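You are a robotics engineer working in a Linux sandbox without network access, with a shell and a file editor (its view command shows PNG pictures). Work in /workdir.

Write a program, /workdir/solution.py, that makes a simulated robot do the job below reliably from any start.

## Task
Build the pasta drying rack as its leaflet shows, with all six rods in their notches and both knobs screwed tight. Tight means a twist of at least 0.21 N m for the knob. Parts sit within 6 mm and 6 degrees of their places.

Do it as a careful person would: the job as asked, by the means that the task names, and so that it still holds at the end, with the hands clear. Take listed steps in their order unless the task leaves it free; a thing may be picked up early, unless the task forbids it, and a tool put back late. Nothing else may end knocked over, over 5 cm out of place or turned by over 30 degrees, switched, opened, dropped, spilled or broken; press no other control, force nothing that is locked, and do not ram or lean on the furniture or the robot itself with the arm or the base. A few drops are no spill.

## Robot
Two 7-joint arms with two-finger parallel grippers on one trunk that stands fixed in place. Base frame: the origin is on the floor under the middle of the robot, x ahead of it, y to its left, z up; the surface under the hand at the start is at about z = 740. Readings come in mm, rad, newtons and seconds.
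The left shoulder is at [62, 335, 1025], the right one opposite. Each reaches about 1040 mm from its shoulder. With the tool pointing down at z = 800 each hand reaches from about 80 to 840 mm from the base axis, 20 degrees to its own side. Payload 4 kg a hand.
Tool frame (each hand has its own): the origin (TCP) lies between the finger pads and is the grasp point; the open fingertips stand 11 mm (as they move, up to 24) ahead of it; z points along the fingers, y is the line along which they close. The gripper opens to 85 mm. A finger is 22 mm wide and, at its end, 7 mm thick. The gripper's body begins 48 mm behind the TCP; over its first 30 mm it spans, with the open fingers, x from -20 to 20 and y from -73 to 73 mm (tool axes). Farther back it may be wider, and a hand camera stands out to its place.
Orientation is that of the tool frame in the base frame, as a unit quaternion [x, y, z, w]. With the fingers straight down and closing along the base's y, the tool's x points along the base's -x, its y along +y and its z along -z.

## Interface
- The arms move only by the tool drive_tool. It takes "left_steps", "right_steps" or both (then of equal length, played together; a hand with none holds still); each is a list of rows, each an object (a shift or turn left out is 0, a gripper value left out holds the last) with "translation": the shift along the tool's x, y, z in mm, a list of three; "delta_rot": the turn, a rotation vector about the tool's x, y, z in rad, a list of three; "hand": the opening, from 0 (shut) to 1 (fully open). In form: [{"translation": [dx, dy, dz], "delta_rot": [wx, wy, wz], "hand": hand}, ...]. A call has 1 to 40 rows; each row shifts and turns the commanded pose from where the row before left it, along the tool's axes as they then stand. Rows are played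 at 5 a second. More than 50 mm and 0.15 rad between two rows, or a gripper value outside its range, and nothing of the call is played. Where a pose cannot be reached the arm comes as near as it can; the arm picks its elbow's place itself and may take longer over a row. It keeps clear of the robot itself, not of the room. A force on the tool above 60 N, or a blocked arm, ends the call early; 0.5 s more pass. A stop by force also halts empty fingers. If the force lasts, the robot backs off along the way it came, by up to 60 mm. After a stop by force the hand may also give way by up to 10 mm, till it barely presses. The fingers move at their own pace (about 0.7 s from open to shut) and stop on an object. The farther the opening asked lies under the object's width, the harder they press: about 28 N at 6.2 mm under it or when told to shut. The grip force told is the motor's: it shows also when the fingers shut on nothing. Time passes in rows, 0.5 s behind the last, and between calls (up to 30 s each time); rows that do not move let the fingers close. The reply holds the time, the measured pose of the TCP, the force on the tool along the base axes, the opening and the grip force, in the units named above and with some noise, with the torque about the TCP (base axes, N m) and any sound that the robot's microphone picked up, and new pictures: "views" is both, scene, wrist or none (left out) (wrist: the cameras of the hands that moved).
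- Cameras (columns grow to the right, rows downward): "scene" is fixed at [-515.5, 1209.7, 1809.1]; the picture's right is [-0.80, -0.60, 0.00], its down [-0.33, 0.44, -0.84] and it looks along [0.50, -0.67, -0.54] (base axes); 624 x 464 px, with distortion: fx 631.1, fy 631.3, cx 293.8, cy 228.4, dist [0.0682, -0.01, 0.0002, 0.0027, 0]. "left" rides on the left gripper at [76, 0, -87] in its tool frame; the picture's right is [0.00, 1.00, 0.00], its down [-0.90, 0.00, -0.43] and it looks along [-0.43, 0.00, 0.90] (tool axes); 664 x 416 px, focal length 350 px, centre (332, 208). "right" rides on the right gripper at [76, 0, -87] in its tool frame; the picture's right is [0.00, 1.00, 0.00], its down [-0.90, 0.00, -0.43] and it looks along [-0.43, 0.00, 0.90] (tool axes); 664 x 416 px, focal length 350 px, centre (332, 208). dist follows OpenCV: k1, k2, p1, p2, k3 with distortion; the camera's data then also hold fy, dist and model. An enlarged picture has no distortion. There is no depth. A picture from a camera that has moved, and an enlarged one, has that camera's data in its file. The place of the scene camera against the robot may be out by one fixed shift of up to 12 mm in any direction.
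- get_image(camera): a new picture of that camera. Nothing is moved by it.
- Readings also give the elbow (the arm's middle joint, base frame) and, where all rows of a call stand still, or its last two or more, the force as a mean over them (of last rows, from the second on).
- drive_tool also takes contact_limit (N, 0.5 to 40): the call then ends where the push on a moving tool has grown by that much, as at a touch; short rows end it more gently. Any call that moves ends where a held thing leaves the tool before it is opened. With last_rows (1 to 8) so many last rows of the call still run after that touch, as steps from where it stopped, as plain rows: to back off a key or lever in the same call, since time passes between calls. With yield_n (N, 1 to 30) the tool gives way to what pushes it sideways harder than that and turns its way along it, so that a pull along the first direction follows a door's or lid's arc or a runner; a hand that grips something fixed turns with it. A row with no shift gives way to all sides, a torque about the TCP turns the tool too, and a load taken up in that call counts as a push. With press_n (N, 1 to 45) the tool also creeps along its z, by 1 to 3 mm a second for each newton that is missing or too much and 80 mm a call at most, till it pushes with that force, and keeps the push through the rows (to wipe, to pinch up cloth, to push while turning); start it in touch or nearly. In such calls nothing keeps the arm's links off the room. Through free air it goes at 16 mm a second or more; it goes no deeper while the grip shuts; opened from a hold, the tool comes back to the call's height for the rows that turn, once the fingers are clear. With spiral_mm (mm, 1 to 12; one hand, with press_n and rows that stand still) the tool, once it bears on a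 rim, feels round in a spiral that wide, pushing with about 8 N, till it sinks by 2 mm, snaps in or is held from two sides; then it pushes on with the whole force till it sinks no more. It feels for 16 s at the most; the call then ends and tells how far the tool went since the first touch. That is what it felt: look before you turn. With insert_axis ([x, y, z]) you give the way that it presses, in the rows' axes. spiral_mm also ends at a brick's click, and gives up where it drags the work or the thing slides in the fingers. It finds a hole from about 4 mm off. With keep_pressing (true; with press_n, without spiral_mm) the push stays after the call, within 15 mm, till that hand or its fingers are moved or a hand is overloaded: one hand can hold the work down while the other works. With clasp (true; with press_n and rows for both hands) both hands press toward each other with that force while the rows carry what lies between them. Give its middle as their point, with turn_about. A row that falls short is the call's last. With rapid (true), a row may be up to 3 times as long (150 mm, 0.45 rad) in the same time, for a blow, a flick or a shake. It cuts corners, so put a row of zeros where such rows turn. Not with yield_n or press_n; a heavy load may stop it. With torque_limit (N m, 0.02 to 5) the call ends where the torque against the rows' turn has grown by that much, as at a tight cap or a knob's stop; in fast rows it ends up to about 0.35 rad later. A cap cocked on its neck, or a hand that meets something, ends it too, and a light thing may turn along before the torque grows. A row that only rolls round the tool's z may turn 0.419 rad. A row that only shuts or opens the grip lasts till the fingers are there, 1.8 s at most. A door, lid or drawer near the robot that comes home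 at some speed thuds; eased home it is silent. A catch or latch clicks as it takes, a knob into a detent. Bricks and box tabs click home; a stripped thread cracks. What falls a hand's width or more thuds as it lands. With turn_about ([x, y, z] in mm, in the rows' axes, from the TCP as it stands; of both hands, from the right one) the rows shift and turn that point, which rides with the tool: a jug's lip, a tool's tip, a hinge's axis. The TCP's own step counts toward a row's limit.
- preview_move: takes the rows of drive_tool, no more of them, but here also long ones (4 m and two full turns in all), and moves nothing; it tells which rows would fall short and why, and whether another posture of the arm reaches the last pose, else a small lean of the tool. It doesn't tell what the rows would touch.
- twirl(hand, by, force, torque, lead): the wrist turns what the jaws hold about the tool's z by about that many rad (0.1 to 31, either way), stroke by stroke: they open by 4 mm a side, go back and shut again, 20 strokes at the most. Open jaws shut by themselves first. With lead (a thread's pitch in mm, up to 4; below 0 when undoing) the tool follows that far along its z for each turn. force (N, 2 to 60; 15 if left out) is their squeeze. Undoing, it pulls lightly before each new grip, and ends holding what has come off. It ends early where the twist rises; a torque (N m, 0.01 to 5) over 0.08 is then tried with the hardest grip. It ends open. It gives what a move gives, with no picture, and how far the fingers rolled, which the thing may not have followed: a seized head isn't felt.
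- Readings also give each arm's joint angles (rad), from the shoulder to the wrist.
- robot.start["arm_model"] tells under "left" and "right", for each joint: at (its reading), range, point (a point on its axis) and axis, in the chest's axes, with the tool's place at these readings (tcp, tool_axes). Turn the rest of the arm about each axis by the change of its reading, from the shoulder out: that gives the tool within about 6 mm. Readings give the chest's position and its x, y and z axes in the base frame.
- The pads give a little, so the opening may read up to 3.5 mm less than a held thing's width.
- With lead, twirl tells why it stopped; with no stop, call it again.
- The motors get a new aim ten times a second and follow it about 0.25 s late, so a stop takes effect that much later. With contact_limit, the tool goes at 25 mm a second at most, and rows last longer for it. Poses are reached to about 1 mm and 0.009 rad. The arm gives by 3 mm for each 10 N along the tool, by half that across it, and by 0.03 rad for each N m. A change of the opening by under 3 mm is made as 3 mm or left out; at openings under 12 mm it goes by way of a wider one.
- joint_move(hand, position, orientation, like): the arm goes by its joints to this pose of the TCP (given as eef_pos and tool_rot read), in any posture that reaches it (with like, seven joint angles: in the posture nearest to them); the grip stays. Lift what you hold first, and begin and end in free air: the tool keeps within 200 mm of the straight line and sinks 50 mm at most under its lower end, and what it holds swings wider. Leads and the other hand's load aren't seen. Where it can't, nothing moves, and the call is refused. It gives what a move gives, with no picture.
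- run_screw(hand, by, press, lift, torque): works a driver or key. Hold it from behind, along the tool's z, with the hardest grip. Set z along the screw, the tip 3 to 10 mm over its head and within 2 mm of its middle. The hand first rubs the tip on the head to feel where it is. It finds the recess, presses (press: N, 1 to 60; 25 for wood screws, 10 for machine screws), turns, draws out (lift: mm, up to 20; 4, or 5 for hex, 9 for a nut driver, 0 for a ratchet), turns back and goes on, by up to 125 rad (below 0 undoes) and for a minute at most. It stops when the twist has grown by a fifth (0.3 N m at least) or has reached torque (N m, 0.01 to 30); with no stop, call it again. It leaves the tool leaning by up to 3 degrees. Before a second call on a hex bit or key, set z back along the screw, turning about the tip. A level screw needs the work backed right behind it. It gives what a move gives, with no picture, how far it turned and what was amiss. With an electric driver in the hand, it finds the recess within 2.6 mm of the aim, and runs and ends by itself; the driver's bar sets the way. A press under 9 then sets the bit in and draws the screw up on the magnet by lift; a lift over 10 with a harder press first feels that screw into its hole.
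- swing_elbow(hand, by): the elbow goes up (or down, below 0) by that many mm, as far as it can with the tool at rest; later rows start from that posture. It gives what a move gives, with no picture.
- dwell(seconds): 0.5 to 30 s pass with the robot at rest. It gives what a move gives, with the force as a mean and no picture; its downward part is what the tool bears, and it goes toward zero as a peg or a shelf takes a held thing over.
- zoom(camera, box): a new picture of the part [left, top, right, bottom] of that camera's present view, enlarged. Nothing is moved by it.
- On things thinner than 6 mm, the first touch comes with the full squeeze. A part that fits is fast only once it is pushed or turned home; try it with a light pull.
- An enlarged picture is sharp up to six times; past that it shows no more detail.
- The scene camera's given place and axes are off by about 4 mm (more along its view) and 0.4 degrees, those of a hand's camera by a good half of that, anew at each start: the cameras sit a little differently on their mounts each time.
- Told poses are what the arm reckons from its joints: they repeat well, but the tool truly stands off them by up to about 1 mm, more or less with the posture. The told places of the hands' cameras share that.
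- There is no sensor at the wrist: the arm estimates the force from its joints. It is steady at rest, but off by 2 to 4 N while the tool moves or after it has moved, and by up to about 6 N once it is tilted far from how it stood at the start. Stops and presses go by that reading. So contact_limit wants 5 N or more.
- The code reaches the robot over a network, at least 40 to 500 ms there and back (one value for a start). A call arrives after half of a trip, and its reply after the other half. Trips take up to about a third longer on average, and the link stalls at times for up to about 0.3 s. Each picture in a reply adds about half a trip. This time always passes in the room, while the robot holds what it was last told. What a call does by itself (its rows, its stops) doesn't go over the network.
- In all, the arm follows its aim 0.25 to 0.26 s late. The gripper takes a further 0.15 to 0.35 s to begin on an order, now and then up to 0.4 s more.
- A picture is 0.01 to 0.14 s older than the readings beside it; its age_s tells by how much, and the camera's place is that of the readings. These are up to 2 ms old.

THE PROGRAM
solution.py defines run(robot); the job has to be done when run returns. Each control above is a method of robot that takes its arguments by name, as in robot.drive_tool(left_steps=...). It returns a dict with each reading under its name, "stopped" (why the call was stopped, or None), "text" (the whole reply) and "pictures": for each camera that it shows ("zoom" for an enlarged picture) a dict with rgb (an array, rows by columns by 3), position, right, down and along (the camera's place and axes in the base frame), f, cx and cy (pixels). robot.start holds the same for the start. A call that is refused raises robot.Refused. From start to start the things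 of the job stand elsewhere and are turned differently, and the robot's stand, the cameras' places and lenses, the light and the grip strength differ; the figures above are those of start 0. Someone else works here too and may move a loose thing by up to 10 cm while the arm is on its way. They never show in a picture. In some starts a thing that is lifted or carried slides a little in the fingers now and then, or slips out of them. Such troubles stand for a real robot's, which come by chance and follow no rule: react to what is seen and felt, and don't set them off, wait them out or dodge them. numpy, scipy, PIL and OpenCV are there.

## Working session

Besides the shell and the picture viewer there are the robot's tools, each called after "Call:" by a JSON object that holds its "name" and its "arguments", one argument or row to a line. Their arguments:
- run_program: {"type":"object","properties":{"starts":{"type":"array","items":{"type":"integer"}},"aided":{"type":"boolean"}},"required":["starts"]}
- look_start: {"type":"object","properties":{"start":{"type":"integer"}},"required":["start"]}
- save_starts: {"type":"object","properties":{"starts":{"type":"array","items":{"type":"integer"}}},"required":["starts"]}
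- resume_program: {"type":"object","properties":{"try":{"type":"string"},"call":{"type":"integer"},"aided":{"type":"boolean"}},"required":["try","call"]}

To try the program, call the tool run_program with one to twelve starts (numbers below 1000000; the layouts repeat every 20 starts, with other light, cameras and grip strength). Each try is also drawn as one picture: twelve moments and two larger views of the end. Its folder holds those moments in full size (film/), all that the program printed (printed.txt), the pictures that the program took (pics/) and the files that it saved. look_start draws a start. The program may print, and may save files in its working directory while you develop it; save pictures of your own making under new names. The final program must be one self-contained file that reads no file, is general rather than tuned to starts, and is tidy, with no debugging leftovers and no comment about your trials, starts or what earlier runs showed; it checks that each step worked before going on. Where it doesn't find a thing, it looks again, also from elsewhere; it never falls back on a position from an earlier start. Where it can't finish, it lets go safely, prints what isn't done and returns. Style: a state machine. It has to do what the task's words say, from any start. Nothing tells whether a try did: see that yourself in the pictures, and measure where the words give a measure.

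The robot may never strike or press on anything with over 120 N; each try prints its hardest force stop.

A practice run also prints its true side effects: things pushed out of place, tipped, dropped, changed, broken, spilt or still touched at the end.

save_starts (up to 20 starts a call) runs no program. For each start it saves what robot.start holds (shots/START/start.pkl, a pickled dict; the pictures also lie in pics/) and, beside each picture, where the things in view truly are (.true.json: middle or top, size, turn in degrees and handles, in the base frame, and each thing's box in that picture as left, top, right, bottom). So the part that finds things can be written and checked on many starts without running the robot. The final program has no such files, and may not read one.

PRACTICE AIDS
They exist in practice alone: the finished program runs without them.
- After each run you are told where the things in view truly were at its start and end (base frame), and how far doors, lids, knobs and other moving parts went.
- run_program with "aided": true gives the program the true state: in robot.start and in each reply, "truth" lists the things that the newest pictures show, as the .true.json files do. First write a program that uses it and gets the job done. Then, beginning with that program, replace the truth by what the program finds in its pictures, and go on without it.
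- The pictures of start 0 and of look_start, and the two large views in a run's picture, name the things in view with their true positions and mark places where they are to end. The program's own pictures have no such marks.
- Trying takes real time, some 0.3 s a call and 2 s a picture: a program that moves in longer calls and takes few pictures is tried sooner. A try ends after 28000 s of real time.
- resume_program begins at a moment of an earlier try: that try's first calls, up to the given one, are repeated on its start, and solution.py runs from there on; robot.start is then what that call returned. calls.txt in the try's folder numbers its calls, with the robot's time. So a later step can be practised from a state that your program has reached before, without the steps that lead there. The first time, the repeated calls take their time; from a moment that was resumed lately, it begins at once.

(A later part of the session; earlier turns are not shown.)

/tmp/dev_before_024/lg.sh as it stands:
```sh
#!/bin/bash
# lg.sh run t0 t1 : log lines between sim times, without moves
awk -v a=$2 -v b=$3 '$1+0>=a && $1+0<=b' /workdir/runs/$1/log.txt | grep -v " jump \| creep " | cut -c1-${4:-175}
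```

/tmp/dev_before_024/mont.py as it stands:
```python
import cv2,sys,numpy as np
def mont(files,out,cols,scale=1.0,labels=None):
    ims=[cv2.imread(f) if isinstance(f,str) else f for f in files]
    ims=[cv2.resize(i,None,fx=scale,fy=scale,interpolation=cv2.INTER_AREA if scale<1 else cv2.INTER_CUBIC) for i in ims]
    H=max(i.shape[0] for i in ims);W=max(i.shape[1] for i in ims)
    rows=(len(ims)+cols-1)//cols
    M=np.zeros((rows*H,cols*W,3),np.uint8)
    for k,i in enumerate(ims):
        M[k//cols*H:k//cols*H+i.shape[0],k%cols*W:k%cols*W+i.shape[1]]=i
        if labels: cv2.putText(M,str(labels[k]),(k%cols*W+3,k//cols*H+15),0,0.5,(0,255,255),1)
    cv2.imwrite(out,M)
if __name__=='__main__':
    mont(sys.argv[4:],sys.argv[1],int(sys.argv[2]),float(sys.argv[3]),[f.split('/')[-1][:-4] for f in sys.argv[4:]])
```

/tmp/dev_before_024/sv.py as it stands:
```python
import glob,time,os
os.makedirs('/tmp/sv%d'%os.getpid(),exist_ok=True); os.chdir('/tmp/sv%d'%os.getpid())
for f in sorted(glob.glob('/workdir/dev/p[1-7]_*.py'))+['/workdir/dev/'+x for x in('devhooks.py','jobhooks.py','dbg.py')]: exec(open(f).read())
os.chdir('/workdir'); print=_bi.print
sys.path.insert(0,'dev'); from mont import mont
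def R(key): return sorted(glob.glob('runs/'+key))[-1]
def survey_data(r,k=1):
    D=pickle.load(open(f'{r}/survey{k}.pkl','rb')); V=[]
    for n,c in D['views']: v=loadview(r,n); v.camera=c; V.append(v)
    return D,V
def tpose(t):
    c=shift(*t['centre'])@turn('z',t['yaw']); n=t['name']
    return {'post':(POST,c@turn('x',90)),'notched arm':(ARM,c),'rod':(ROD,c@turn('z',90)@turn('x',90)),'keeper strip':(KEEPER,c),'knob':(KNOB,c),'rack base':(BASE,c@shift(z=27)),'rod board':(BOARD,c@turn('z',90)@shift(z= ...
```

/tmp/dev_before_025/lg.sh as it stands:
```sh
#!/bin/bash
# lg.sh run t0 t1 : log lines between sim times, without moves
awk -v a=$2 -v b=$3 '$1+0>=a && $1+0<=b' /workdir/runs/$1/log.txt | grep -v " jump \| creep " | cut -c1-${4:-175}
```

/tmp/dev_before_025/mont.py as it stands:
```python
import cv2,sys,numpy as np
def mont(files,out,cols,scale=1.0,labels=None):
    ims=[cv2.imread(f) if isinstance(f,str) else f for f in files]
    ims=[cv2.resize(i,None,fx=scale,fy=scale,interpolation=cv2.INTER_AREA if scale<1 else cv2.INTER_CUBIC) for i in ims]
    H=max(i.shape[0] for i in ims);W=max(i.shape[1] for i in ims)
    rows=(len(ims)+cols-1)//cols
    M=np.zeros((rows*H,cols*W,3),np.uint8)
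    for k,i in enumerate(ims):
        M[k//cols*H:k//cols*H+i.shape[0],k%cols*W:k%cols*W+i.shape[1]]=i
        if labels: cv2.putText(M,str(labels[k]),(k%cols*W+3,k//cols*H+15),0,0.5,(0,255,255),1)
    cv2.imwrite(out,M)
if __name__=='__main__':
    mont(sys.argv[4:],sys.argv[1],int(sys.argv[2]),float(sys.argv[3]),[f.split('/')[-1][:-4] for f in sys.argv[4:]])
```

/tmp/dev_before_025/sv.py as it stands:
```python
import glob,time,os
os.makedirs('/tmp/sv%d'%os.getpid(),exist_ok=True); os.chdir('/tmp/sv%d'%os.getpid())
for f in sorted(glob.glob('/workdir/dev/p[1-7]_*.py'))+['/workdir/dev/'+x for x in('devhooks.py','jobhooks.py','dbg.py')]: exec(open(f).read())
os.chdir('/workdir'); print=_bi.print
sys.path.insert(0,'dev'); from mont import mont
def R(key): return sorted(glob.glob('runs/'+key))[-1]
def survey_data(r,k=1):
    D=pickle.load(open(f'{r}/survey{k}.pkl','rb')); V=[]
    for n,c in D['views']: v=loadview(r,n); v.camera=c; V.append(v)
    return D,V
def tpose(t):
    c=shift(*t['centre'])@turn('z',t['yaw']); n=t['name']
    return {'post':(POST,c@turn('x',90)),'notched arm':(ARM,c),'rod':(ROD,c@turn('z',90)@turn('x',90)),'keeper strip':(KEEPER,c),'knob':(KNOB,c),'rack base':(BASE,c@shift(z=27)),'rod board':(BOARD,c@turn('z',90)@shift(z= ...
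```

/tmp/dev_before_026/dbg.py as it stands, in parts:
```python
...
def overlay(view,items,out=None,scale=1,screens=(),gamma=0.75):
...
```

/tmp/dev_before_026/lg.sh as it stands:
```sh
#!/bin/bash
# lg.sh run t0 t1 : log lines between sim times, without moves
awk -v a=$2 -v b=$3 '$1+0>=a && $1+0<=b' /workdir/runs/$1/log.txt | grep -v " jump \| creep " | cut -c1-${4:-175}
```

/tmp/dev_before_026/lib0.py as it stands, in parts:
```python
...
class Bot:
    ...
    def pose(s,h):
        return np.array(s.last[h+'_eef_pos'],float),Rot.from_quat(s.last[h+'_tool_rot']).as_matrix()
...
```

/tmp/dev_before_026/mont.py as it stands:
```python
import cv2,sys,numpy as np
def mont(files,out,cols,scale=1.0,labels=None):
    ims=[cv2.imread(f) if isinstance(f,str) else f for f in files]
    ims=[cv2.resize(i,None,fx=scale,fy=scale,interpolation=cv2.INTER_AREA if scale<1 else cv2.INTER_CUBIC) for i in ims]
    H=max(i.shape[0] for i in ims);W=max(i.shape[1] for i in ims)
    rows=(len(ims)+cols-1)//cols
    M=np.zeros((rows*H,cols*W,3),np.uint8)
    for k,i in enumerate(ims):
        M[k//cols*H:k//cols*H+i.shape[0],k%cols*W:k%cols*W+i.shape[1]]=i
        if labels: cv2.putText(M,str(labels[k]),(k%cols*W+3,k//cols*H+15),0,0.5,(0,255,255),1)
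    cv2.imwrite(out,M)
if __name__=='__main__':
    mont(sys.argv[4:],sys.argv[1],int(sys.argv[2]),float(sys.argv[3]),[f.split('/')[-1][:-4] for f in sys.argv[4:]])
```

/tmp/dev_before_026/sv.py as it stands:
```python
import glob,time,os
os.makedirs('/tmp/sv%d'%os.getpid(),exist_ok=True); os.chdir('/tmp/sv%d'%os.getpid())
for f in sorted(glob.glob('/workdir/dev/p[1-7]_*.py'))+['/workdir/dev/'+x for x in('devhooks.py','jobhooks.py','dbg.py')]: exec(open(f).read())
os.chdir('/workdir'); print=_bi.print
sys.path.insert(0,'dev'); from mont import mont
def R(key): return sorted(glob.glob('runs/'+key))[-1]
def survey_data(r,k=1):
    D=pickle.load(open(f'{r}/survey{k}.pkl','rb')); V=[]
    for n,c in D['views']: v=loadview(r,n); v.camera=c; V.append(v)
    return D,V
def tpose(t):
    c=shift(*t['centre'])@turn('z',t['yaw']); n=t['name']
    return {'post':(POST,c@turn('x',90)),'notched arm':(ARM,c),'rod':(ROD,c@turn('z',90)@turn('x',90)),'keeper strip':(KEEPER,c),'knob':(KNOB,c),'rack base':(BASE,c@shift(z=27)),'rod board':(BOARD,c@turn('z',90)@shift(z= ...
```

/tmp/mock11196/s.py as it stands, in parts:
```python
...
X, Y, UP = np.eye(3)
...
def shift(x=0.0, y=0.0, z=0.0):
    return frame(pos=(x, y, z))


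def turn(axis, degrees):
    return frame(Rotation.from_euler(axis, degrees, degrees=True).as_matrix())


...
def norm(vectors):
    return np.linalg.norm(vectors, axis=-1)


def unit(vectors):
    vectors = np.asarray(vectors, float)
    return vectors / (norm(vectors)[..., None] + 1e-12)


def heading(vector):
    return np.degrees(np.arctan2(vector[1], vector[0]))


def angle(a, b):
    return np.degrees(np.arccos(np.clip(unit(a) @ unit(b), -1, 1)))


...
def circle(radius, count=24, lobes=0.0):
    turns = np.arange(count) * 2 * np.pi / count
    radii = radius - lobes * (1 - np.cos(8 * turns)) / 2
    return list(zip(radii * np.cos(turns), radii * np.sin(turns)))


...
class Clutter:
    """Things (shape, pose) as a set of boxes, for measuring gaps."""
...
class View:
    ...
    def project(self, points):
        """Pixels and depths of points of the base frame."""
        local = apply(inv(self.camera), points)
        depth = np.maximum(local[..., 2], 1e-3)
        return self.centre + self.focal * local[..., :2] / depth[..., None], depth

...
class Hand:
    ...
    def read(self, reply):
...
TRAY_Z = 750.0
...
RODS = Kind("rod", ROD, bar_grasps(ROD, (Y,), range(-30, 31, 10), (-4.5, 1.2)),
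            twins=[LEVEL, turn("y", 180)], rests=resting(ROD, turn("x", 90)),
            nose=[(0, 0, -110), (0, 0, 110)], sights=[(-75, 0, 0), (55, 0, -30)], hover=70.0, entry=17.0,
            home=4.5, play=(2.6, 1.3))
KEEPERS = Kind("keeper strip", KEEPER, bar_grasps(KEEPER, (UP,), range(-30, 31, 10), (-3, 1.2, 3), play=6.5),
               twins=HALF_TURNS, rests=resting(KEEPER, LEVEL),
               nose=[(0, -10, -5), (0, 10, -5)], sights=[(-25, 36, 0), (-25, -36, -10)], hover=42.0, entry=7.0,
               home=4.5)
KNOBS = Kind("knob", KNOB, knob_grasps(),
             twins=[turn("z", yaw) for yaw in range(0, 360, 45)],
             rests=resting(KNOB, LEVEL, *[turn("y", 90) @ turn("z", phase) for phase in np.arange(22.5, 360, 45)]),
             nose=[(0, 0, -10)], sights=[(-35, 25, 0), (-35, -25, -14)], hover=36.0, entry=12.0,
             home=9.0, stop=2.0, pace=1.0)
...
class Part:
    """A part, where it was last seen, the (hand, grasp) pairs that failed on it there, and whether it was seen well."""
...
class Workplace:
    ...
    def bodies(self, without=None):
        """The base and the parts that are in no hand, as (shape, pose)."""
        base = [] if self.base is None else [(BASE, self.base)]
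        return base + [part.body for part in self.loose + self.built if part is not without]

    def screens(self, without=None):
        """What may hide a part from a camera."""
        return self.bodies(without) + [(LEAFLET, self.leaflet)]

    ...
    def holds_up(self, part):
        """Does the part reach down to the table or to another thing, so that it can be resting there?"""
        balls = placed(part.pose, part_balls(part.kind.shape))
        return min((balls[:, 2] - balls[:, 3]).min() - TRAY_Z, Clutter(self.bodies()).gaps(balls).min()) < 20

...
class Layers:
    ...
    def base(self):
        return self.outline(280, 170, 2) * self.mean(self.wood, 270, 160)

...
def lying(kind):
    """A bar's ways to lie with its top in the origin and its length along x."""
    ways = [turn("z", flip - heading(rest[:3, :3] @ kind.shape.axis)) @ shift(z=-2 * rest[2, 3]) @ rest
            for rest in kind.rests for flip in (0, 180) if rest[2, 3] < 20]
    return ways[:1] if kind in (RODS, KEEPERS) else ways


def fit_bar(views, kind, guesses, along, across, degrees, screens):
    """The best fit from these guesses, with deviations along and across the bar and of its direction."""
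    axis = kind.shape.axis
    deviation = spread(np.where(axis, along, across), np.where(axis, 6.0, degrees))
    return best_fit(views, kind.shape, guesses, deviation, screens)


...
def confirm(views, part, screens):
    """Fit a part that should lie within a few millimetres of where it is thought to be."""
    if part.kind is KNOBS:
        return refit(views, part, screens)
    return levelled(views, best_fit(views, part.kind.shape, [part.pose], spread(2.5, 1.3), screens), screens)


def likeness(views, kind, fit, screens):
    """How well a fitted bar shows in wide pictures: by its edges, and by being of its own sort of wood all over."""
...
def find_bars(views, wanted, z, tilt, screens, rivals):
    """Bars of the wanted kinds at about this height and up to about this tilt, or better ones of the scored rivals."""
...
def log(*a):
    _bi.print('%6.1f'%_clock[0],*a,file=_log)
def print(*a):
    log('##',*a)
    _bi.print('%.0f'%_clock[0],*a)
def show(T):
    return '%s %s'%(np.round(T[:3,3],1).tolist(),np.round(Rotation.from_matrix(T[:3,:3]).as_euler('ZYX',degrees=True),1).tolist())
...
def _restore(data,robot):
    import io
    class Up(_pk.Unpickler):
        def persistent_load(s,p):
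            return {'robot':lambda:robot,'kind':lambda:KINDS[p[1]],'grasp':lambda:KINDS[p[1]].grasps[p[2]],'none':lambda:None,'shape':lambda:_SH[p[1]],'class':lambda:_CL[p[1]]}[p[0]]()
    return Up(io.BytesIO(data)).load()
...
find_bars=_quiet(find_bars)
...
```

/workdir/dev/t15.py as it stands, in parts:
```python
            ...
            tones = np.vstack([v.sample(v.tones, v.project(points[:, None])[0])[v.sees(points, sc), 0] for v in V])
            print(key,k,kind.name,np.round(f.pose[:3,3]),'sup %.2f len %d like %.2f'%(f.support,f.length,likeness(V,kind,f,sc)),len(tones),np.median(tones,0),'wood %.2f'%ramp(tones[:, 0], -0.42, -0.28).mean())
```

```bash
cd /workdir; export OMP_NUM_THREADS=1; cat > dev/t45.py <<'EOF'
exec(open('dev/sv.py').read())
r=R('026*143')
for k in (2,3,4):
    D,V=survey_data(r,k); W=_restore(D['state'],None); VERBOSE[0]=False
    W.loose=[p for p in W.loose if p.kind is KNOBS]
    for z, tilt in ((TRAY_Z + 19, 1.5), (TRAY_Z + 30, 6.0), (W.base[2, 3] + 175, 5.0), (TRAY_Z + 55, 9.0)):
        t=time.time(); P=find_bars(V,[KEEPERS],z,tilt,W.screens(),[])
        print(k,z,'%.1fs'%(time.time()-t),[(show(p.pose),'like %.2f'%likeness(V,p.kind,confirm(V,p,W.screens()),W.screens()),W.holds_up(p)) for p in P])
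    p=Part(KEEPERS,shift(437,209,964)@turn('z',-84)@turn('z',0)); f=confirm(V,p,W.screens()); print('true',show(f.pose),f.support,f.length,likeness(V,KEEPERS,f,W.screens()))
EOF
timeout 580 python3 dev/t45.py; dev/lg.sh 026_start143 1215 1730 150 | grep -A4 "FOUND\|##" | cut -c1-150 | grep -v "best\|knob"
```

```text
2 769.0 33.1s [('[234.81, -162.7, 751.38] [-0.82, 27.63, 0.99]', 'like 0.54', np.True_)]
2 780.0 33.4s [('[235.42, -146.6, 752.42] [-0.58, 28.42, 1.99]', 'like 0.50', np.True_)]
2 969.0 13.6s [('[437.77, 208.48, 963.53] [-84.27, -0.11, -0.16]', 'like 0.86', np.True_)]
2 805.0 30.9s []
true [437.77, 208.48, 963.53] [-84.27, -0.11, -0.16] 0.8610354674463682 2607.9687278429533 0.8574893423527487
3 769.0 29.6s [('[242.14, -159.59, 770.21] [-1.03, -11.68, 0.47]', 'like 0.51', np.True_)]
3 780.0 32.2s [('[243.02, -158.57, 772.71] [-1.46, -11.95, 1.25]', 'like 0.51', np.True_)]
3 969.0 17.2s [('[437.59, 208.0, 963.79] [-84.4, -0.04, 0.03]', 'like 0.85', np.True_)]
3 805.0 30.0s [('[244.85, -173.29, 792.27] [-0.98, 18.34, 12.61]', 'like 0.58', np.True_)]
true [437.59, 208.0, 963.79] [-84.4, -0.04, 0.03] 0.8521994616754272 2757.1036358398233 0.8504773572244156
4 769.0 31.6s []
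4 780.0 31.3s []
4 969.0 10.6s [('[437.56, 208.28, 963.87] [-84.32, -0.07, -0.07]', 'like 0.85', np.True_)]
4 805.0 27.8s []
true [437.56, 208.28, 963.87] [-84.32, -0.07, -0.07] 0.8535011599031289 3061.9345201151864 0.85136893521728
1275.5 FOUND 38s 11 built; 2 trays; base [436.8, 142.0, 794.0] [96.0, 0.0, 0.0]
1275.5       keeper strip [239.9, -157.9, 767.0] [-2.7, -13.5, 3.6] 
--
1321.0 ## APPROACH: the keeper strip is not where it was
1321.0 STATE recover call 823
1324.1 STATE survey call 825
--
1397.5 FOUND 39s 11 built; 2 trays; base [437.1, 141.9, 794.0] [96.0, 0.0, 0.0]
1397.5       keeper strip [239.3, -170.5, 766.8] [-1.3, 13.5, -0.8] 
--
1442.1 ## APPROACH: the keeper strip is not where it was
1442.1 STATE recover call 873
1445.3 STATE survey call 875
--
1510.4 FOUND 34s 11 built; 2 trays; base [436.5, 142.1, 794.0] [96.0, 0.0, 0.0]
1510.4       keeper strip [238.4, -172.5, 760.0] [-1.2, 20.7, 3.0] 
--
1599.5 ## CHOOSE: no keeper strip is in sight that can be gripped and brought to its place
1599.5 STATE recover call 933
1603.1 STATE survey call 935
--
1665.8 FOUND 41s 11 built; 2 trays; base [436.8, 142.0, 794.0] [96.0, 0.0, 0.0]
1665.8       keeper strip [237.8, -137.2, 758.7] [-1.0, 13.1, 0.2] 
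--
1711.2 ## APPROACH: the keeper strip is not where it was
1711.2 STATE recover call 978
1714.5 STATE survey call 980
1714.5 STATE finish call 980
```

```bash
cd /workdir; export OMP_NUM_THREADS=1; cat > dev/t46.py <<'EOF'
exec(open('dev/sv.py').read())
print(cv2.__version__,hasattr(cv2,'createLineSegmentDetector'))
r=R('026*144'); ims=[]
D,V=survey_data(r,2); W=_restore(D['state'],None)
for v in V:
    im=overlay(v,[]); p=v.project(np.array([[348,247,855.]]))[0][0]; cv2.circle(im,tuple(p.astype(int).tolist()),9,(0,255,0),1)
    cv2.imwrite('/tmp/a%d.png'%v.n,im); ims.append('/tmp/a%d.png'%v.n)
os.system('python3 dev/mont.py /tmp/m.png 3 0.9 '+' '.join(ims))
EOF
python3 dev/t46.py; dev/lg.sh 025_start120 780 830 190 | grep -v "fit arm" | head -50
```

```text
4.12.0 True
 781.9    fit rod* [81] [0.0, -0.4, 14.0] [90.1, 0.4, -89.9] d [-0.38 -0.07 -0.00 -0.05 0.05 -0.00] sup 0.94 len 149
 781.9 STATE align call 473
 792.7    fit rod* [82] [0.0, -0.2, 14.0] [90.0, 0.4, -89.9] d [0.13 -0.04 0.00 -0.02 0.13 -0.00] sup 0.65 len 149
 792.7    fit rod* [82] [0.0, -0.2, 14.7] [89.9, 0.4, -90.0] d [0.13 -0.73 0.00 -0.09 0.13 -0.00] sup 0.66 len 149
 792.7    fit rod* [82] [0.0, -0.2, 15.6] [89.9, 0.4, -89.3] d [0.16 -1.63 -0.00 0.54 0.16 -0.00] sup 0.67 len 149
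 792.7    best rod [82] [45.0, -0.3, 14.7] [89.8, 0.4, -90.4] d [0.04 -0.80 0.00 -0.52 0.26 -0.00] sup 0.69 len 154
 799.1    fit rod* [83] [0.0, -0.3, 14.0] [90.0, 0.4, -89.9] d [-0.02 -0.02 -0.00 -0.01 -0.02 -0.00] sup 0.74 len 149
 802.7    fit rod* [84] [0.0, -0.1, 14.0] [89.9, 0.4, -89.9] d [0.13 0.03 0.00 0.03 0.08 0.00] sup 0.76 len 149
 804.5 STATE insert call 486
 815.0   descended [[0.08, -0.88, 0.42], [-0.19, 0.18, -0.63]] dt 10.5
 817.5   guarded left left [0.5 1.  1.3] F [ 1.2 -0.2  0.3]
 818.8    fit rod* [85] [0.0, -0.1, 14.0] [89.8, 0.4, -89.9] d [0.04 0.01 0.00 0.00 0.08 0.00] sup 0.86 len 146
 822.0 STATE check call 502
 826.2 ## misfit check rod [1.3 0.4] [388.6 100.8 952.2]
 826.2    best rod [86, 87] [389.9, 100.0, 953.0] [104.0, 0.3, 90.1] d [-1.08 0.76 1.02 0.45 0.11 -0.26] sup 0.80 len 674
 826.2 ## misfit check rod [0.6 0.3] [389.9 100.  953. ]
 826.2 STATE choose call 507
 826.2 STATE approach call 507 rod left tilt 0/0 [378.9, -250.8, 763.9] [177.6, 0.0, 89.7] -> [426.8, -53.7, 953.1] [104.1, -0.0, 89.9]
```

View /tmp/m.png

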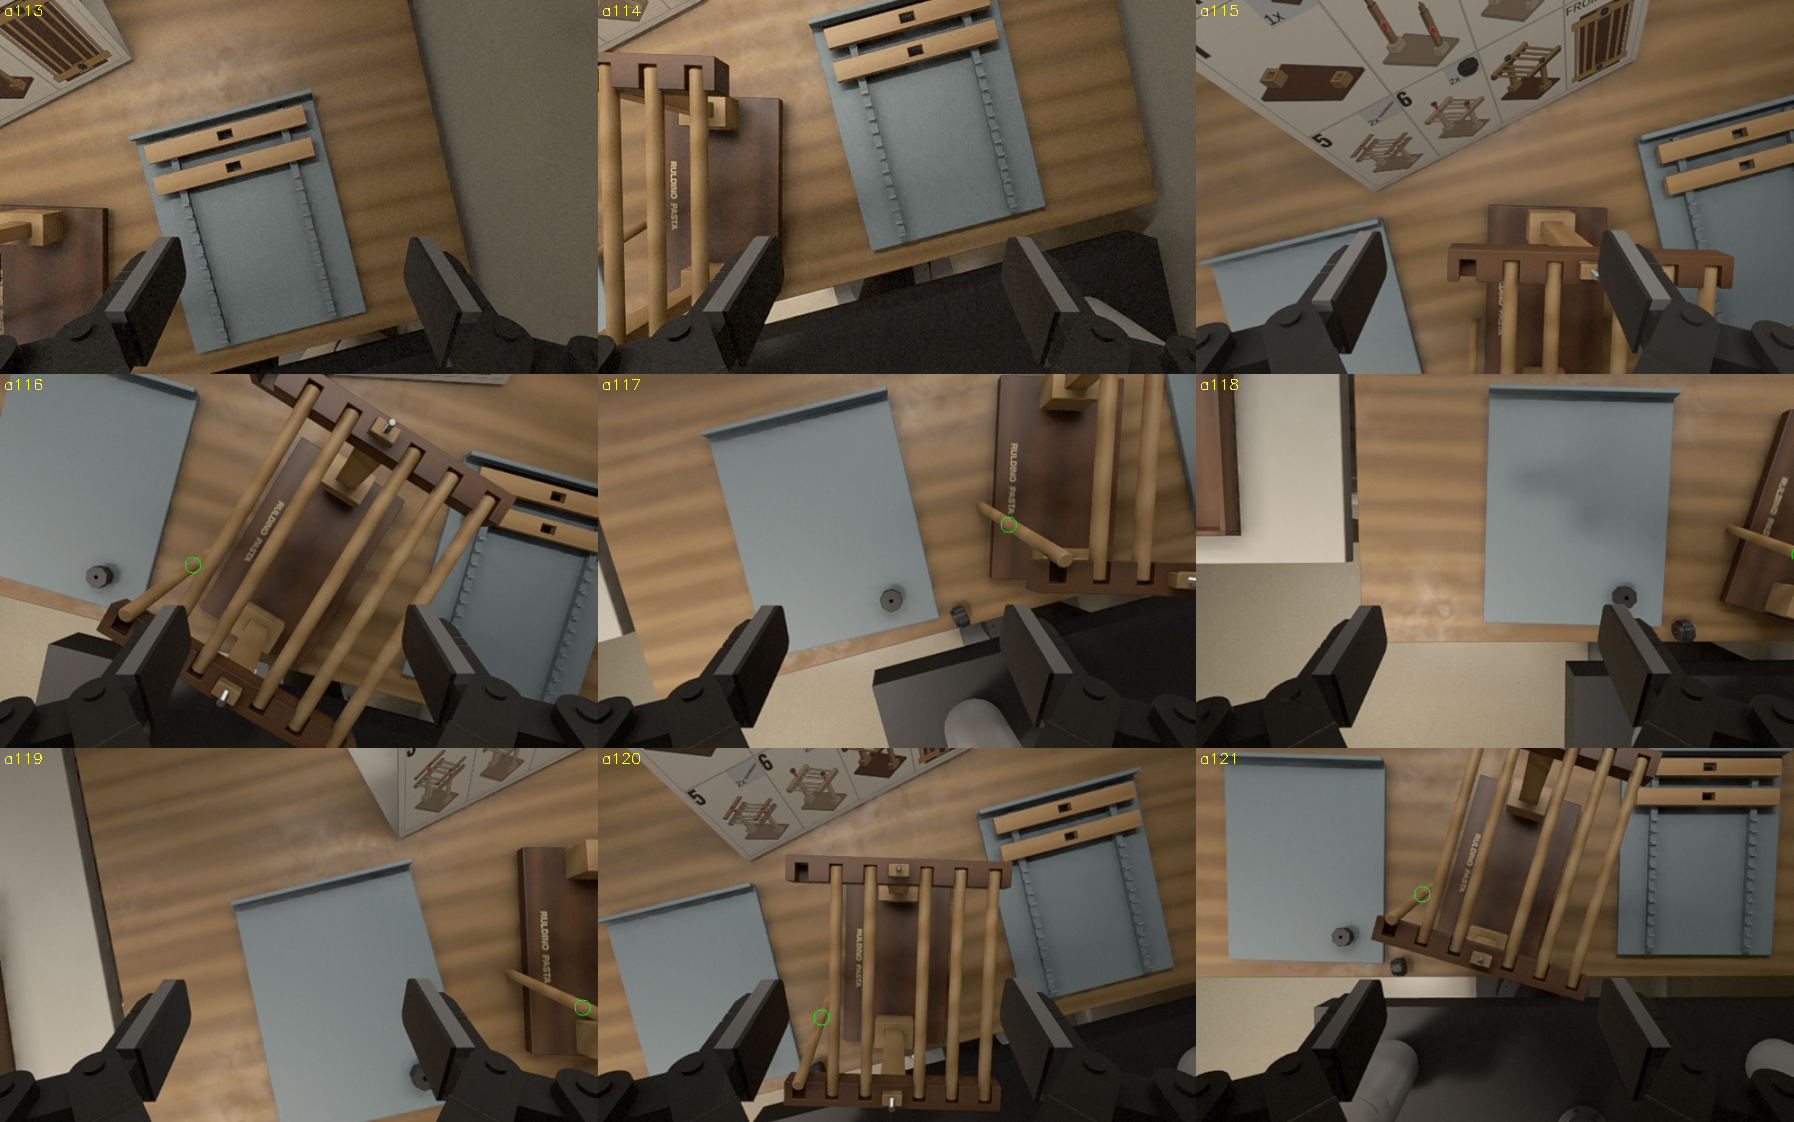

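```bash
cd /workdir; sed -n 1,301p dev/p1_geometry.py
```

```text
"""Build the pasta drying rack: posts, notched arms, six rods, keeper strips and knobs, in the leaflet's order.

The hands' cameras find the parts by fitting their shapes to the edges in the pictures. A state machine (Job) then
takes one part at a time: it chooses a hand and a grip, picks the part, measures it in the fingers and its seat on
the rack, lowers it by feel and checks it. After any trouble it gets clear, looks over the table again and goes on.
"""

import contextlib
import copy
import enum
import functools
import itertools
from collections import Counter
from dataclasses import dataclass, replace

import cv2
import numpy as np
from scipy.ndimage import gaussian_filter1d
from scipy.spatial.transform import Rotation

# ----------------------------------------------------------------------------
# Poses: 4 x 4 matrices, millimetres
# ----------------------------------------------------------------------------

X, Y, UP = np.eye(3)
LEVEL = np.eye(4)


def frame(rot=np.eye(3), pos=(0, 0, 0)):
    pose = np.eye(4)
    pose[:3, :3], pose[:3, 3] = rot, pos
    return pose


def shift(x=0.0, y=0.0, z=0.0):
    return frame(pos=(x, y, z))


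def turn(axis, degrees):
    return frame(Rotation.from_euler(axis, degrees, degrees=True).as_matrix())


def twist(six):
    return frame(Rotation.from_rotvec(six[3:]).as_matrix(), six[:3])


def untwist(pose):
    return np.r_[pose[:3, 3], Rotation.from_matrix(pose[:3, :3]).as_rotvec()]


def inv(pose):
    return frame(pose[:3, :3].T, -pose[:3, :3].T @ pose[:3, 3])


def apply(pose, points):
    return np.asarray(points, float) @ pose[:3, :3].T + pose[:3, 3]


def norm(vectors):
    return np.linalg.norm(vectors, axis=-1)


def unit(vectors):
    vectors = np.asarray(vectors, float)
    return vectors / (norm(vectors)[..., None] + 1e-12)


def heading(vector):
    return np.degrees(np.arctan2(vector[1], vector[0]))


def angle(a, b):
    return np.degrees(np.arccos(np.clip(unit(a) @ unit(b), -1, 1)))


def gap(a, b):
    """Distance (mm) and angle (degrees) between two poses."""
    six = untwist(inv(a) @ b)
    return norm(six[:3]), np.degrees(norm(six[3:]))


def within(offset, limits):
    return all(each < limit for each, limit in zip(offset, limits))


def nearest_twin(pose, twins, like):
    """Of the poses that look like this one, the one that is turned most nearly like another."""
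    return min((pose @ twin for twin in twins), key=lambda each: gap(each, like)[1])


def spread(mm, degrees):
    """Standard deviations of a pose along and about its own axes."""
    return np.r_[np.broadcast_to(mm, 3), np.radians(np.broadcast_to(degrees, 3))].astype(float)


# ----------------------------------------------------------------------------
# Shapes of the parts
# ----------------------------------------------------------------------------

BEVEL = 0.2


class Shape:
    """Solids (which hide and collide) and edges (which show in pictures) of a rigid thing."""

    def __init__(self, name):
        self.name = name
        self.boxes, self.drums, self.edges, self.walls = [], [], [], []

    def corners(self):
        return np.array(self.edges, float)[:, 0]

    def extent(self):
        return np.abs(self.corners).max(0)

    def axis(self):
        """The direction of its longest side."""
        return np.eye(3)[np.argmax(self.extent)]

    def outline(self, polygon, z):
        corners = [(x, y, z) for x, y in polygon]
        self.edges += zip(corners, corners[1:] + corners[:1])
        return self

    def solid(self, lo, hi):
        self.boxes.append((lo, hi))
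        return self

    def block(self, width, length, z0, z1, x=0.0, bevel=BEVEL):
        """A box with all of its edges, which are rounded and so show a little inside."""
        polygon = rectangle(width - 2 * bevel, length - 2 * bevel, x)
        self.outline(polygon, z0 + bevel).outline(polygon, z1 - bevel)
        self.edges += [((a, b, z0), (a, b, z1)) for a, b in polygon]
        return self.solid((x - width / 2, -length / 2, z0), (x + width / 2, length / 2, z1))

    def drum(self, polygon, z0, z1):
        """A round body about z; its flank shows only where it turns away from the camera."""
        self.walls.append((np.array(polygon), z0, z1))
        self.drums.append((norm(polygon).min(), z0, z1))
        return self.outline(polygon, z0).outline(polygon, z1)


def rectangle(width, length, x=0.0):
    return [(x + a * width / 2, b * length / 2) for a, b in ((-1, -1), (1, -1), (1, 1), (-1, 1))]


def circle(radius, count=24, lobes=0.0):
    turns = np.arange(count) * 2 * np.pi / count
    radii = radius - lobes * (1 - np.cos(8 * turns)) / 2
    return list(zip(radii * np.cos(turns), radii * np.sin(turns)))


SOCKET_X = 115.0
NOTCH_Y = (-96.0, -62.0, -28.0, 28.0, 62.0, 96.0)


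def base_shape():
    """Origin in the middle of the sockets' top plane, x from socket to socket."""
    shape = Shape("base").block(280, 170, -54, -36, bevel=0.3)
    for x in (-SOCKET_X, SOCKET_X):
        shape.block(42, 60, -35.3, 0, x, 0.4).outline(rectangle(19.2, 29.2, x), -0.3)
    return shape


def post_shape():
    """Origin in the middle of the whole length, z toward the stud."""
    return Shape("post").block(18, 28, -112, 68).block(12, 20, 68, 97).drum(circle(2.8, 12), 97, 112)


def arm_shape():
    """Origin in the middle, y along the arm, the notches on top and open toward +x."""
    shape = Shape("arm").solid((-13, -112, -11), (13, 112, -1)).solid((-13, -112, -1), (-5, 112, 11))
    x, y, z = 13 - BEVEL, 112 - BEVEL, 11 - BEVEL
    comb, start = [(-x, y), (-x, -y), (x, -y)], -112
    for mid in NOTCH_Y:
        a, b = mid - 6.8, mid + 6.8
        comb += [(x, a), (-4.8, a), (-4.8, b), (x, b)]
        shape.edges += [((x, a, z), (x, a, -1)), ((x, a, -1), (x, b, -1)), ((x, b, -1), (x, b, z))]
        shape.solid((-5, start, -1), (13, a, 11))
        start = b
    shape.solid((-5, start, -1), (13, 112, 11)).outline(comb + [(x, y)], z).outline(rectangle(2 * x, 2 * y), -z)
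    shape.edges += [((a, b, -z), (a, b, z)) for a, b in rectangle(2 * x, 2 * y)]
    return shape.outline(rectangle(13.2, 21.2), z).outline(rectangle(13.2, 21.2), -z)


def keeper_shape():
    shape = Shape("keeper").block(26, 224, -5, 5)
    return shape.outline(rectangle(13.2, 21.2), 5 - BEVEL).outline(rectangle(13.2, 21.2), BEVEL - 5)


def rod_shape():
    """Origin in the middle, z along the rod, whose ends are chamfered."""
    shape = Shape("rod").drum(circle(6), -116.5, 116.5)
    shape.drums.append((4.5, -118, 118))
    return shape.outline(circle(4.5, 12), -118).outline(circle(4.5, 12), 118)


def knob_shape():
    """Origin in the middle, z toward the lobed head, x through a lobe."""
    shape = Shape("knob").drum(circle(16, 48, 1.5), -4, 8.5).drum(circle(13), -10, -4)
    shape.drums.append((13.2, 8.5, 10))
    return shape.outline(circle(14.8, 48, 1.4), 10).outline(circle(3.2, 12), 10).outline(circle(3.4, 12), -10)


def board_shape():
    """A board that the parts come on. Origin in the middle of its top, x toward its rim."""
    return Shape("board").block(330, 260, -10, 0, bevel=0.4).block(6, 260, 0, 16, 162, 0.4)


def fence_shape(cradles):
    """What stands up from a board: the rim and, on the one for the rods, two rails of cradles."""
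    shape = Shape("fence").solid((159, -130, 0), (165, 130, 16))
    for y in (-78, 78) if cradles else ():
        shape.solid((-155, y - 6, 0), (152, y + 6, 8)).solid((-155, y - 6, 0), (58, y + 6, 15))
    return shape


def leaflet_shape():
    """Origin in the middle of the lower edge, z up along the leaning sheet, y to its back."""
    shape = Shape("leaflet").solid((-212, 0, 0), (212, 70, 305))
    corners = [(-210, 0, 0), (210, 0, 0), (210, 0, 303), (-210, 0, 303)]
    shape.edges += zip(corners, corners[1:] + corners[:1])
    return shape


def finger_shape(width):
    """The fingers at this opening, in the tool's frame, a little larger than they are."""
    shape, half, tip = Shape("fingers"), width / 2, fingertip(width)
    for side in (-1, 1):
        for x, inner, outer, z0, z1 in ((12.5, half - 1.0, half + 9, tip - 40, tip + 1.5),
                                        (9, half, half + 15, tip - 40, tip - 4),
                                        (15, half - 1.0, half + 28, tip - 70, tip - 33),
                                        (21, 0, 75, -80, tip - 58)):
            y0, y1 = sorted((side * inner, side * outer))
            shape.solid((-x, y0, z0), (x, y1, z1))
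    return shape


def fingertip(width):
    """How far the fingertips stand ahead of the TCP: they swing forward as they close."""
    return float(np.interp(width, (0, 20, 40, 60, 75, 85), (24.3, 23.8, 22.0, 18.6, 14.6, 11.0)))


BASE, POST, ARM, KEEPER, ROD, KNOB = base_shape(), post_shape(), arm_shape(), keeper_shape(), rod_shape(), knob_shape()
BOARD, RIM, CRADLES, LEAFLET = board_shape(), fence_shape(False), fence_shape(True), leaflet_shape()


def hidden(shape, pose, eye, points, margin=0.45):
    """Which of the points does this shape hide from the eye?"""
    back = inv(pose)
    origin, ends = apply(back, eye), apply(back, points)
    ray = ends - origin
    ray[np.abs(ray) < 1e-9] = 1e-9
    result = np.zeros(len(points), bool)
    for lo, hi in shape.boxes:
        a, b = (np.add(lo, margin) - origin) / ray, (np.subtract(hi, margin) - origin) / ray
        enter, leave = np.minimum(a, b).max(1), np.maximum(a, b).min(1)
        result |= (enter < leave) & (enter < 1) & (leave > 0)
    for radius, z0, z1 in shape.drums:
        a, b = (z0 + margin - origin[2]) / ray[:, 2], (z1 - margin - origin[2]) / ray[:, 2]
        enter, leave = np.maximum(np.minimum(a, b), 0), np.minimum(np.maximum(a, b), 1)
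        nearest = np.clip(-(ray[:, :2] @ origin[:2]) / norm(ray[:, :2]) ** 2, enter, leave)
        result |= (enter < leave) & (norm(origin[:2] + nearest[:, None] * ray[:, :2]) < radius - margin)
    return result


def edge_points(shape, eye, pitch):
    """Points on the edges and contours as seen from the eye (own frame), their directions and shares of edge."""
    edges = list(shape.edges)
    for polygon, z0, z1 in shape.walls:
        side = np.roll(polygon, -1, 0) - polygon
        facing = ((eye[:2] - polygon) * np.c_[side[:, 1], -side[:, 0]]).sum(1) > 0
        edges += [((x, y, z0), (x, y, z1)) for x, y in polygon[facing != np.roll(facing, 1)]]
    starts, ends = np.array(edges, float).transpose(1, 0, 2)
    length = norm(ends - starts)
    count = np.ceil(length / pitch).astype(int)
    which = np.repeat(np.arange(len(count)), count)
    part = (np.arange(len(which)) - np.repeat(np.cumsum(count) - count, count) + 0.5) / count[which]
    along = (ends - starts)[which]
    return starts[which] + part[:, None] * along, unit(along), (length / count)[which]


class Clutter:
    """Things (shape, pose) as a set of boxes, for measuring gaps."""

    def __init__(self, things):
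        boxes = [(pose, lo, hi) for shape, pose in things
                 for lo, hi in shape.boxes + [((-r, -r, z0), (r, r, z1)) for r, z0, z1 in shape.drums]]
        poses, lo, hi = (np.array(column, float) for column in zip(*boxes))
        self.rot, self.half = poses[:, :3, :3], (hi - lo)[:, None] / 2
        self.offset = poses[:, None, :3, 3] @ self.rot + (lo + hi)[:, None] / 2

    def gaps(self, balls):
        """The gap between each ball (x, y, z, radius) and the nearest box."""
        beyond = np.abs(balls.reshape(-1, 4)[:, :3] @ self.rot - self.offset) - self.half
        outside = np.maximum(beyond, 0)
        distance = np.sqrt(np.einsum("ijk,ijk->ij", outside, outside).min(0))
        return distance.reshape(balls.shape[:-1]) - balls[..., 3]
```

```bash
cd /workdir; export OMP_NUM_THREADS=1; cat > dev/t47.py <<'EOF'
exec(open('dev/sv.py').read())
def straight_edges(view):
    grey = np.clip(110 * (np.log(view.smooth[..., 0]) - 3.2), 0, 255).astype(np.uint8)
    ends = cv2.createLineSegmentDetector().detect(grey)[0].reshape(-1, 2, 2) + 0.5
    ends = ends[norm(ends[:, 1] - ends[:, 0]) > 18]
    view.ends=ends
    return np.dstack([(ends - view.centre) / view.focal, np.ones(ends.shape[:2])]) @ view.camera[:3, :3].T

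def meet(first, second):
    (eye, rays), (other, sheets) = first, second
    normals = np.cross(sheets[:, 0], sheets[:, 1])
    depths = (other - eye) @ normals.T / (rays @ normals.T + 1e-12)
    return (eye + depths[..., None] * rays[:, :, None]).swapaxes(1, 2)

def leaning_places(views, screens):
    sights = [(view.camera[:3, 3], straight_edges(view)) for view in views]
    lines = []
    for first, second in itertools.combinations(sights, 2):
        a, b = meet(first, second).reshape(-1, 2, 3), meet(second, first).swapaxes(0, 1).reshape(-1, 2, 3)
        way = unit((a[:, 1] - a[:, 0]) * np.sign(a[:, 1, 2:] - a[:, 0, 2:]))
        rise = np.maximum(way[:, 2], 1e-3)
        spans = np.sort((np.stack([a, b])[..., 2] - TRAY_Z) / rise[:, None])
        shared = spans[..., 1].min(0) - spans[..., 0].max(0)
        keep = (rise > 0.2) & (shared > 30) & (spans > -25).all((0, 2)) & (spans < 250).all((0, 2))
        feet = a[:, 0] - way * ((a[:, 0, 2] - TRAY_Z) / rise)[:, None]
        lines.append(np.c_[feet, way, shared][keep])
    feet, ways, shared = np.split(np.vstack(lines), (3, 6), 1)
    points = feet[:, None] + np.arange(20, 230, 12)[:, None] * ways[:, None]
    gaps = Clutter(screens).gaps(np.dstack([points, np.zeros(points.shape[:2])]))
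    keep = ((gaps < 3).sum(1) < 4) & (gaps[:, 8:].min(1) < 18)
    print('lines',len(feet),keep.sum())
    points, ways, shared = points[keep], ways[keep], shared[keep, 0]
    near = norm(points[:, None, [3, 15]] - points[:, [3, 15]]).max(2) < 16
    places = []
    while shared.any() and len(places) < 16:
        votes = near @ shared
        group = near[np.argmax(votes)]
        middle, way = (np.average(each[group], 0, shared[group]) for each in (points[:, 8], ways))
        shared = shared * ~group
        places.append((votes.max(),shift(*middle) @ turn("z", heading(way)) @ turn("y", angle(way, UP) - 90) @ shift(z=7)))
    return places
r=R('026*144'); VERBOSE[0]=False
for k in (2,3,4,5,6,7):
    D,V=survey_data(r,k); W=_restore(D['state'],None); t=time.time()
    P=leaning_places(V,W.bodies()[:]); print(k,'%.1fs'%(time.time()-t))
    for n,(s,p) in enumerate(P[:10]):
        f=fit_bar(V,RODS,[p@w for w in lying(RODS)],10.0,6.0,3.0,W.screens())
        e=norm(f.pose[:3,3]-(348,247,855))
        print('  ',n,int(s),show(p),'fit',f.pose[:3,3].round(),'sup %.2f len %d like %.2f'%(f.support,f.length,likeness(V,RODS,f,W.screens())),'<<<<' if e<25 else '')
    if k==2:
        ims=[]
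        for v in V:
            im=overlay(v,[])
            for a,b in v.ends: cv2.line(im,tuple(a.astype(int).tolist()),tuple(b.astype(int).tolist()),(0,255,0),1)
            cv2.imwrite('/tmp/a%d.png'%v.n,im); ims.append('/tmp/a%d.png'%v.n)
        os.system('python3 dev/mont.py /tmp/m.png 3 0.9 '+' '.join(ims[3:]))
EOF
timeout 580 python3 dev/t47.py
```

```text
lines 990 264
2 0.7s
   0 2913 [352.05, 244.24, 862.98] [173.17, -73.24, 0.0] fit [348. 247. 855.] sup 0.49 len 1656 like 0.49 <<<<
   1 330 [464.57, -17.03, 860.31] [97.08, -68.6, 0.0] fit [466.  -1. 852.] sup 0.27 len 1138 like 0.23 
   2 320 [463.08, 160.74, 858.74] [156.51, -66.17, 0.0] fit [462. 166. 851.] sup 0.31 len 797 like 0.10 
   3 253 [334.6, 258.46, 864.43] [178.45, -76.51, 0.0] fit [338. 255. 861.] sup 0.37 len 1586 like 0.37 <<<<
   4 248 [462.86, 106.31, 850.89] [96.45, -56.96, 0.0] fit [464. 116. 853.] sup 0.22 len 1140 like 0.10 
   5 244 [340.56, 229.63, 859.34] [-169.68, -66.76, 0.0] fit [338. 234. 850.] sup 0.44 len 1125 like 0.44 <<<<
   6 234 [475.95, 16.16, 864.21] [100.71, -76.35, 0.0] fit [477.  16. 847.] sup 0.27 len 1089 like 0.24 
   7 229 [456.71, 8.64, 863.51] [83.28, -74.82, -0.0] fit [461.  23. 854.] sup 0.27 len 1106 like 0.24 
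   8 211 [400.83, -24.03, 854.61] [32.95, -60.75, 0.0] fit [407. -21. 852.] sup 0.26 len 904 like 0.04 
   9 208 [342.81, 229.46, 831.2] [-147.26, -40.88, 0.0] fit [338. 227. 833.] sup 0.26 len 1952 like 0.25 
lines 1135 261
3 0.6s
   0 2239 [352.17, 243.9, 862.89] [170.27, -72.89, 0.0] fit [348. 246. 856.] sup 0.55 len 1437 like 0.55 <<<<
   1 353 [381.23, 295.84, 851.44] [-146.96, -57.39, 0.0] fit [378. 294. 850.] sup 0.24 len 1579 like 0.13 
   2 330 [329.1, 196.28, 835.94] [-135.84, -44.24, 0.0] fit [322. 190. 825.] sup 0.25 len 1345 like 0.25 
   3 312 [345.37, 226.46, 861.17] [-169.0, -69.6, 0.0] fit [344. 232. 851.] sup 0.37 len 1112 like 0.37 <<<<
   4 302 [306.45, 80.59, 849.75] [149.22, -55.68, 0.0] fit [314.  71. 845.] sup 0.59 len 566 like 0.00 
   5 287 [513.65, 175.75, 860.59] [-178.92, -68.87, 0.0] fit [500. 169. 866.] sup 0.29 len 1044 like 0.22 
   6 283 [233.86, 224.88, 851.62] [-70.79, -57.61, 0.0] fit [244. 214. 859.] sup 0.54 len 382 like 0.38 
   7 269 [479.58, 181.9, 861.7] [-171.01, -70.62, 0.0] fit [469. 178. 867.] sup 0.24 len 1111 like 0.08 
   8 252 [333.85, 198.23, 861.59] [-171.95, -70.51, 0.0] fit [320. 193. 856.] sup 0.40 len 659 like 0.16 
   9 226 [319.12, 179.55, 837.73] [-137.0, -45.57, 0.0] fit [321. 177. 822.] sup 0.24 len 1376 like 0.09 
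lines 1350 318
4 0.6s
   0 2623 [353.5, 242.09, 863.08] [170.7, -73.38, 0.0] fit [348. 247. 854.] sup 0.49 len 1273 like 0.49 <<<<
   1 993 [358.06, 220.29, 861.72] [-169.91, -70.67, 0.0] fit [348. 222. 863.] sup 0.46 len 983 like 0.17 
   2 349 [459.06, 98.72, 862.68] [83.94, -72.91, -0.0] fit [464. 106. 864.] sup 0.18 len 875 like 0.07 
   3 347 [324.3, 185.93, 842.29] [-141.58, -49.3, 0.0] fit [315. 174. 840.] sup 0.30 len 966 like 0.20 
   4 286 [565.85, 160.43, 852.03] [174.31, -57.99, 0.0] fit [565. 167. 853.] sup 0.23 len 1030 like 0.22 
   5 285 [353.8, 240.98, 849.09] [153.32, -55.27, 0.0] fit [355. 243. 846.] sup 0.32 len 1433 like 0.32 <<<<
   6 276 [377.24, 226.52, 863.8] [171.31, -74.86, 0.0] fit [358. 230. 843.] sup 0.44 len 1007 like 0.35 <<<<
   7 246 [434.2, -12.25, 850.29] [136.95, -56.21, 0.0] fit [432.  -9. 860.] sup 0.30 len 611 like 0.07 
   8 241 [339.87, 227.16, 861.01] [-170.21, -69.42, 0.0] fit [334. 226. 864.] sup 0.46 len 860 like 0.46 
   9 232 [375.02, 294.22, 854.14] [-145.01, -60.2, 0.0] fit [374. 295. 845.] sup 0.32 len 1482 like 0.21 
lines 1102 313
5 0.6s
   0 2596 [352.69, 243.48, 863.07] [170.38, -73.32, 0.0] fit [348. 246. 855.] sup 0.52 len 1499 like 0.52 <<<<
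   1 721 [526.57, 105.4, 855.17] [107.26, -61.42, 0.0] fit [524. 111. 852.] sup 0.27 len 814 like 0.27 
   2 612 [346.35, 233.21, 858.97] [-163.93, -66.76, 0.0] fit [338. 232. 864.] sup 0.40 len 1234 like 0.40 <<<<
   3 471 [374.85, 295.69, 853.43] [-142.23, -59.47, 0.0] fit [361. 284. 864.] sup 0.34 len 1496 like 0.25 
   4 329 [504.26, 164.47, 856.91] [-165.96, -63.55, 0.0] fit [494. 158. 856.] sup 0.30 len 1011 like 0.08 
   5 321 [346.02, 217.27, 861.2] [-163.48, -69.85, 0.0] fit [339. 224. 846.] sup 0.37 len 1139 like 0.25 
   6 313 [550.74, 82.47, 851.48] [111.6, -57.48, 0.0] fit [544. 105. 857.] sup 0.24 len 900 like 0.24 
   7 298 [441.23, -22.96, 862.58] [55.21, -72.23, -0.0] fit [444. -18. 852.] sup 0.29 len 1273 like 0.18 
   8 270 [491.62, 37.03, 860.23] [116.95, -68.14, 0.0] fit [491.  36. 852.] sup 0.26 len 1040 like 0.25 
   9 256 [457.22, 21.19, 862.34] [13.57, -71.76, 0.0] fit [466.  28. 860.] sup 0.27 len 1236 like 0.25 
lines 1367 287
6 0.6s
   0 1950 [351.05, 245.85, 863.14] [169.83, -73.51, 0.0] fit [346. 247. 862.] sup 0.54 len 988 like 0.54 <<<<
   1 314 [358.42, 251.54, 855.85] [-173.9, -62.19, 0.0] fit [343. 243. 853.] sup 0.33 len 878 like 0.33 <<<<
   2 265 [507.75, 138.95, 860.54] [171.33, -68.86, 0.0] fit [498. 137. 863.] sup 0.26 len 1116 like 0.25 
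   3 265 [244.15, 40.72, 855.75] [19.61, -62.05, 0.0] fit [244.  45. 852.] sup 0.64 len 249 like 0.00 
   4 243 [317.25, 183.85, 864.55] [174.92, -76.86, 0.0] fit [321. 185. 868.] sup 0.45 len 533 like 0.31 
   5 240 [437.64, 27.14, 855.47] [5.72, -61.73, 0.0] fit [440.  33. 839.] sup 0.34 len 858 like 0.31 
   6 239 [457.67, 55.71, 847.3] [75.58, -53.4, 0.0] fit [477.  51. 846.] sup 0.18 len 1190 like 0.17 
   7 216 [504.06, 51.02, 866.09] [100.81, -84.75, -0.0] fit [499.  60. 860.] sup 0.44 len 756 like 0.22 
   8 213 [481.14, -26.54, 861.73] [87.66, -70.97, -0.0] fit [475. -20. 858.] sup 0.29 len 880 like 0.22 
   9 208 [559.92, 180.46, 855.41] [-172.12, -61.65, 0.0] fit [558. 170. 846.] sup 0.13 len 908 like 0.13 
lines 1015 261
7 0.6s
   0 3418 [353.09, 244.84, 863.15] [170.94, -73.42, 0.0] fit [348. 246. 855.] sup 0.49 len 1693 like 0.49 <<<<
   1 527 [347.93, 233.73, 830.79] [-147.18, -40.62, 0.0] fit [348. 234. 822.] sup 0.24 len 2229 like 0.24 
   2 409 [344.78, 228.68, 860.04] [-168.33, -67.91, 0.0] fit [337. 234. 853.] sup 0.44 len 1120 like 0.44 <<<<
   3 360 [460.09, 162.24, 859.2] [156.24, -66.84, 0.0] fit [459. 169. 856.] sup 0.28 len 1025 like 0.09 
   4 252 [373.32, 295.35, 854.15] [-139.73, -60.22, -0.0] fit [361. 291. 868.] sup 0.31 len 1828 like 0.10 
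   5 252 [313.99, 76.71, 849.07] [149.17, -55.03, 0.0] fit [318.  68. 830.] sup 0.37 len 998 like 0.29 
   6 202 [516.79, 110.91, 865.42] [-17.24, -80.03, -0.0] fit [530. 113. 869.] sup 0.25 len 533 like 0.25 
   7 197 [442.12, 112.85, 861.67] [125.73, -70.51, -0.0] fit [449. 118. 845.] sup 0.28 len 688 like 0.11 
   8 193 [508.11, 186.0, 858.0] [170.78, -65.3, 0.0] fit [495. 182. 865.] sup 0.32 len 883 like 0.16 
   9 188 [440.97, 17.91, 865.08] [78.12, -78.73, 0.0] fit [453.  29. 869.] sup 0.28 len 1227 like 0.25 
```

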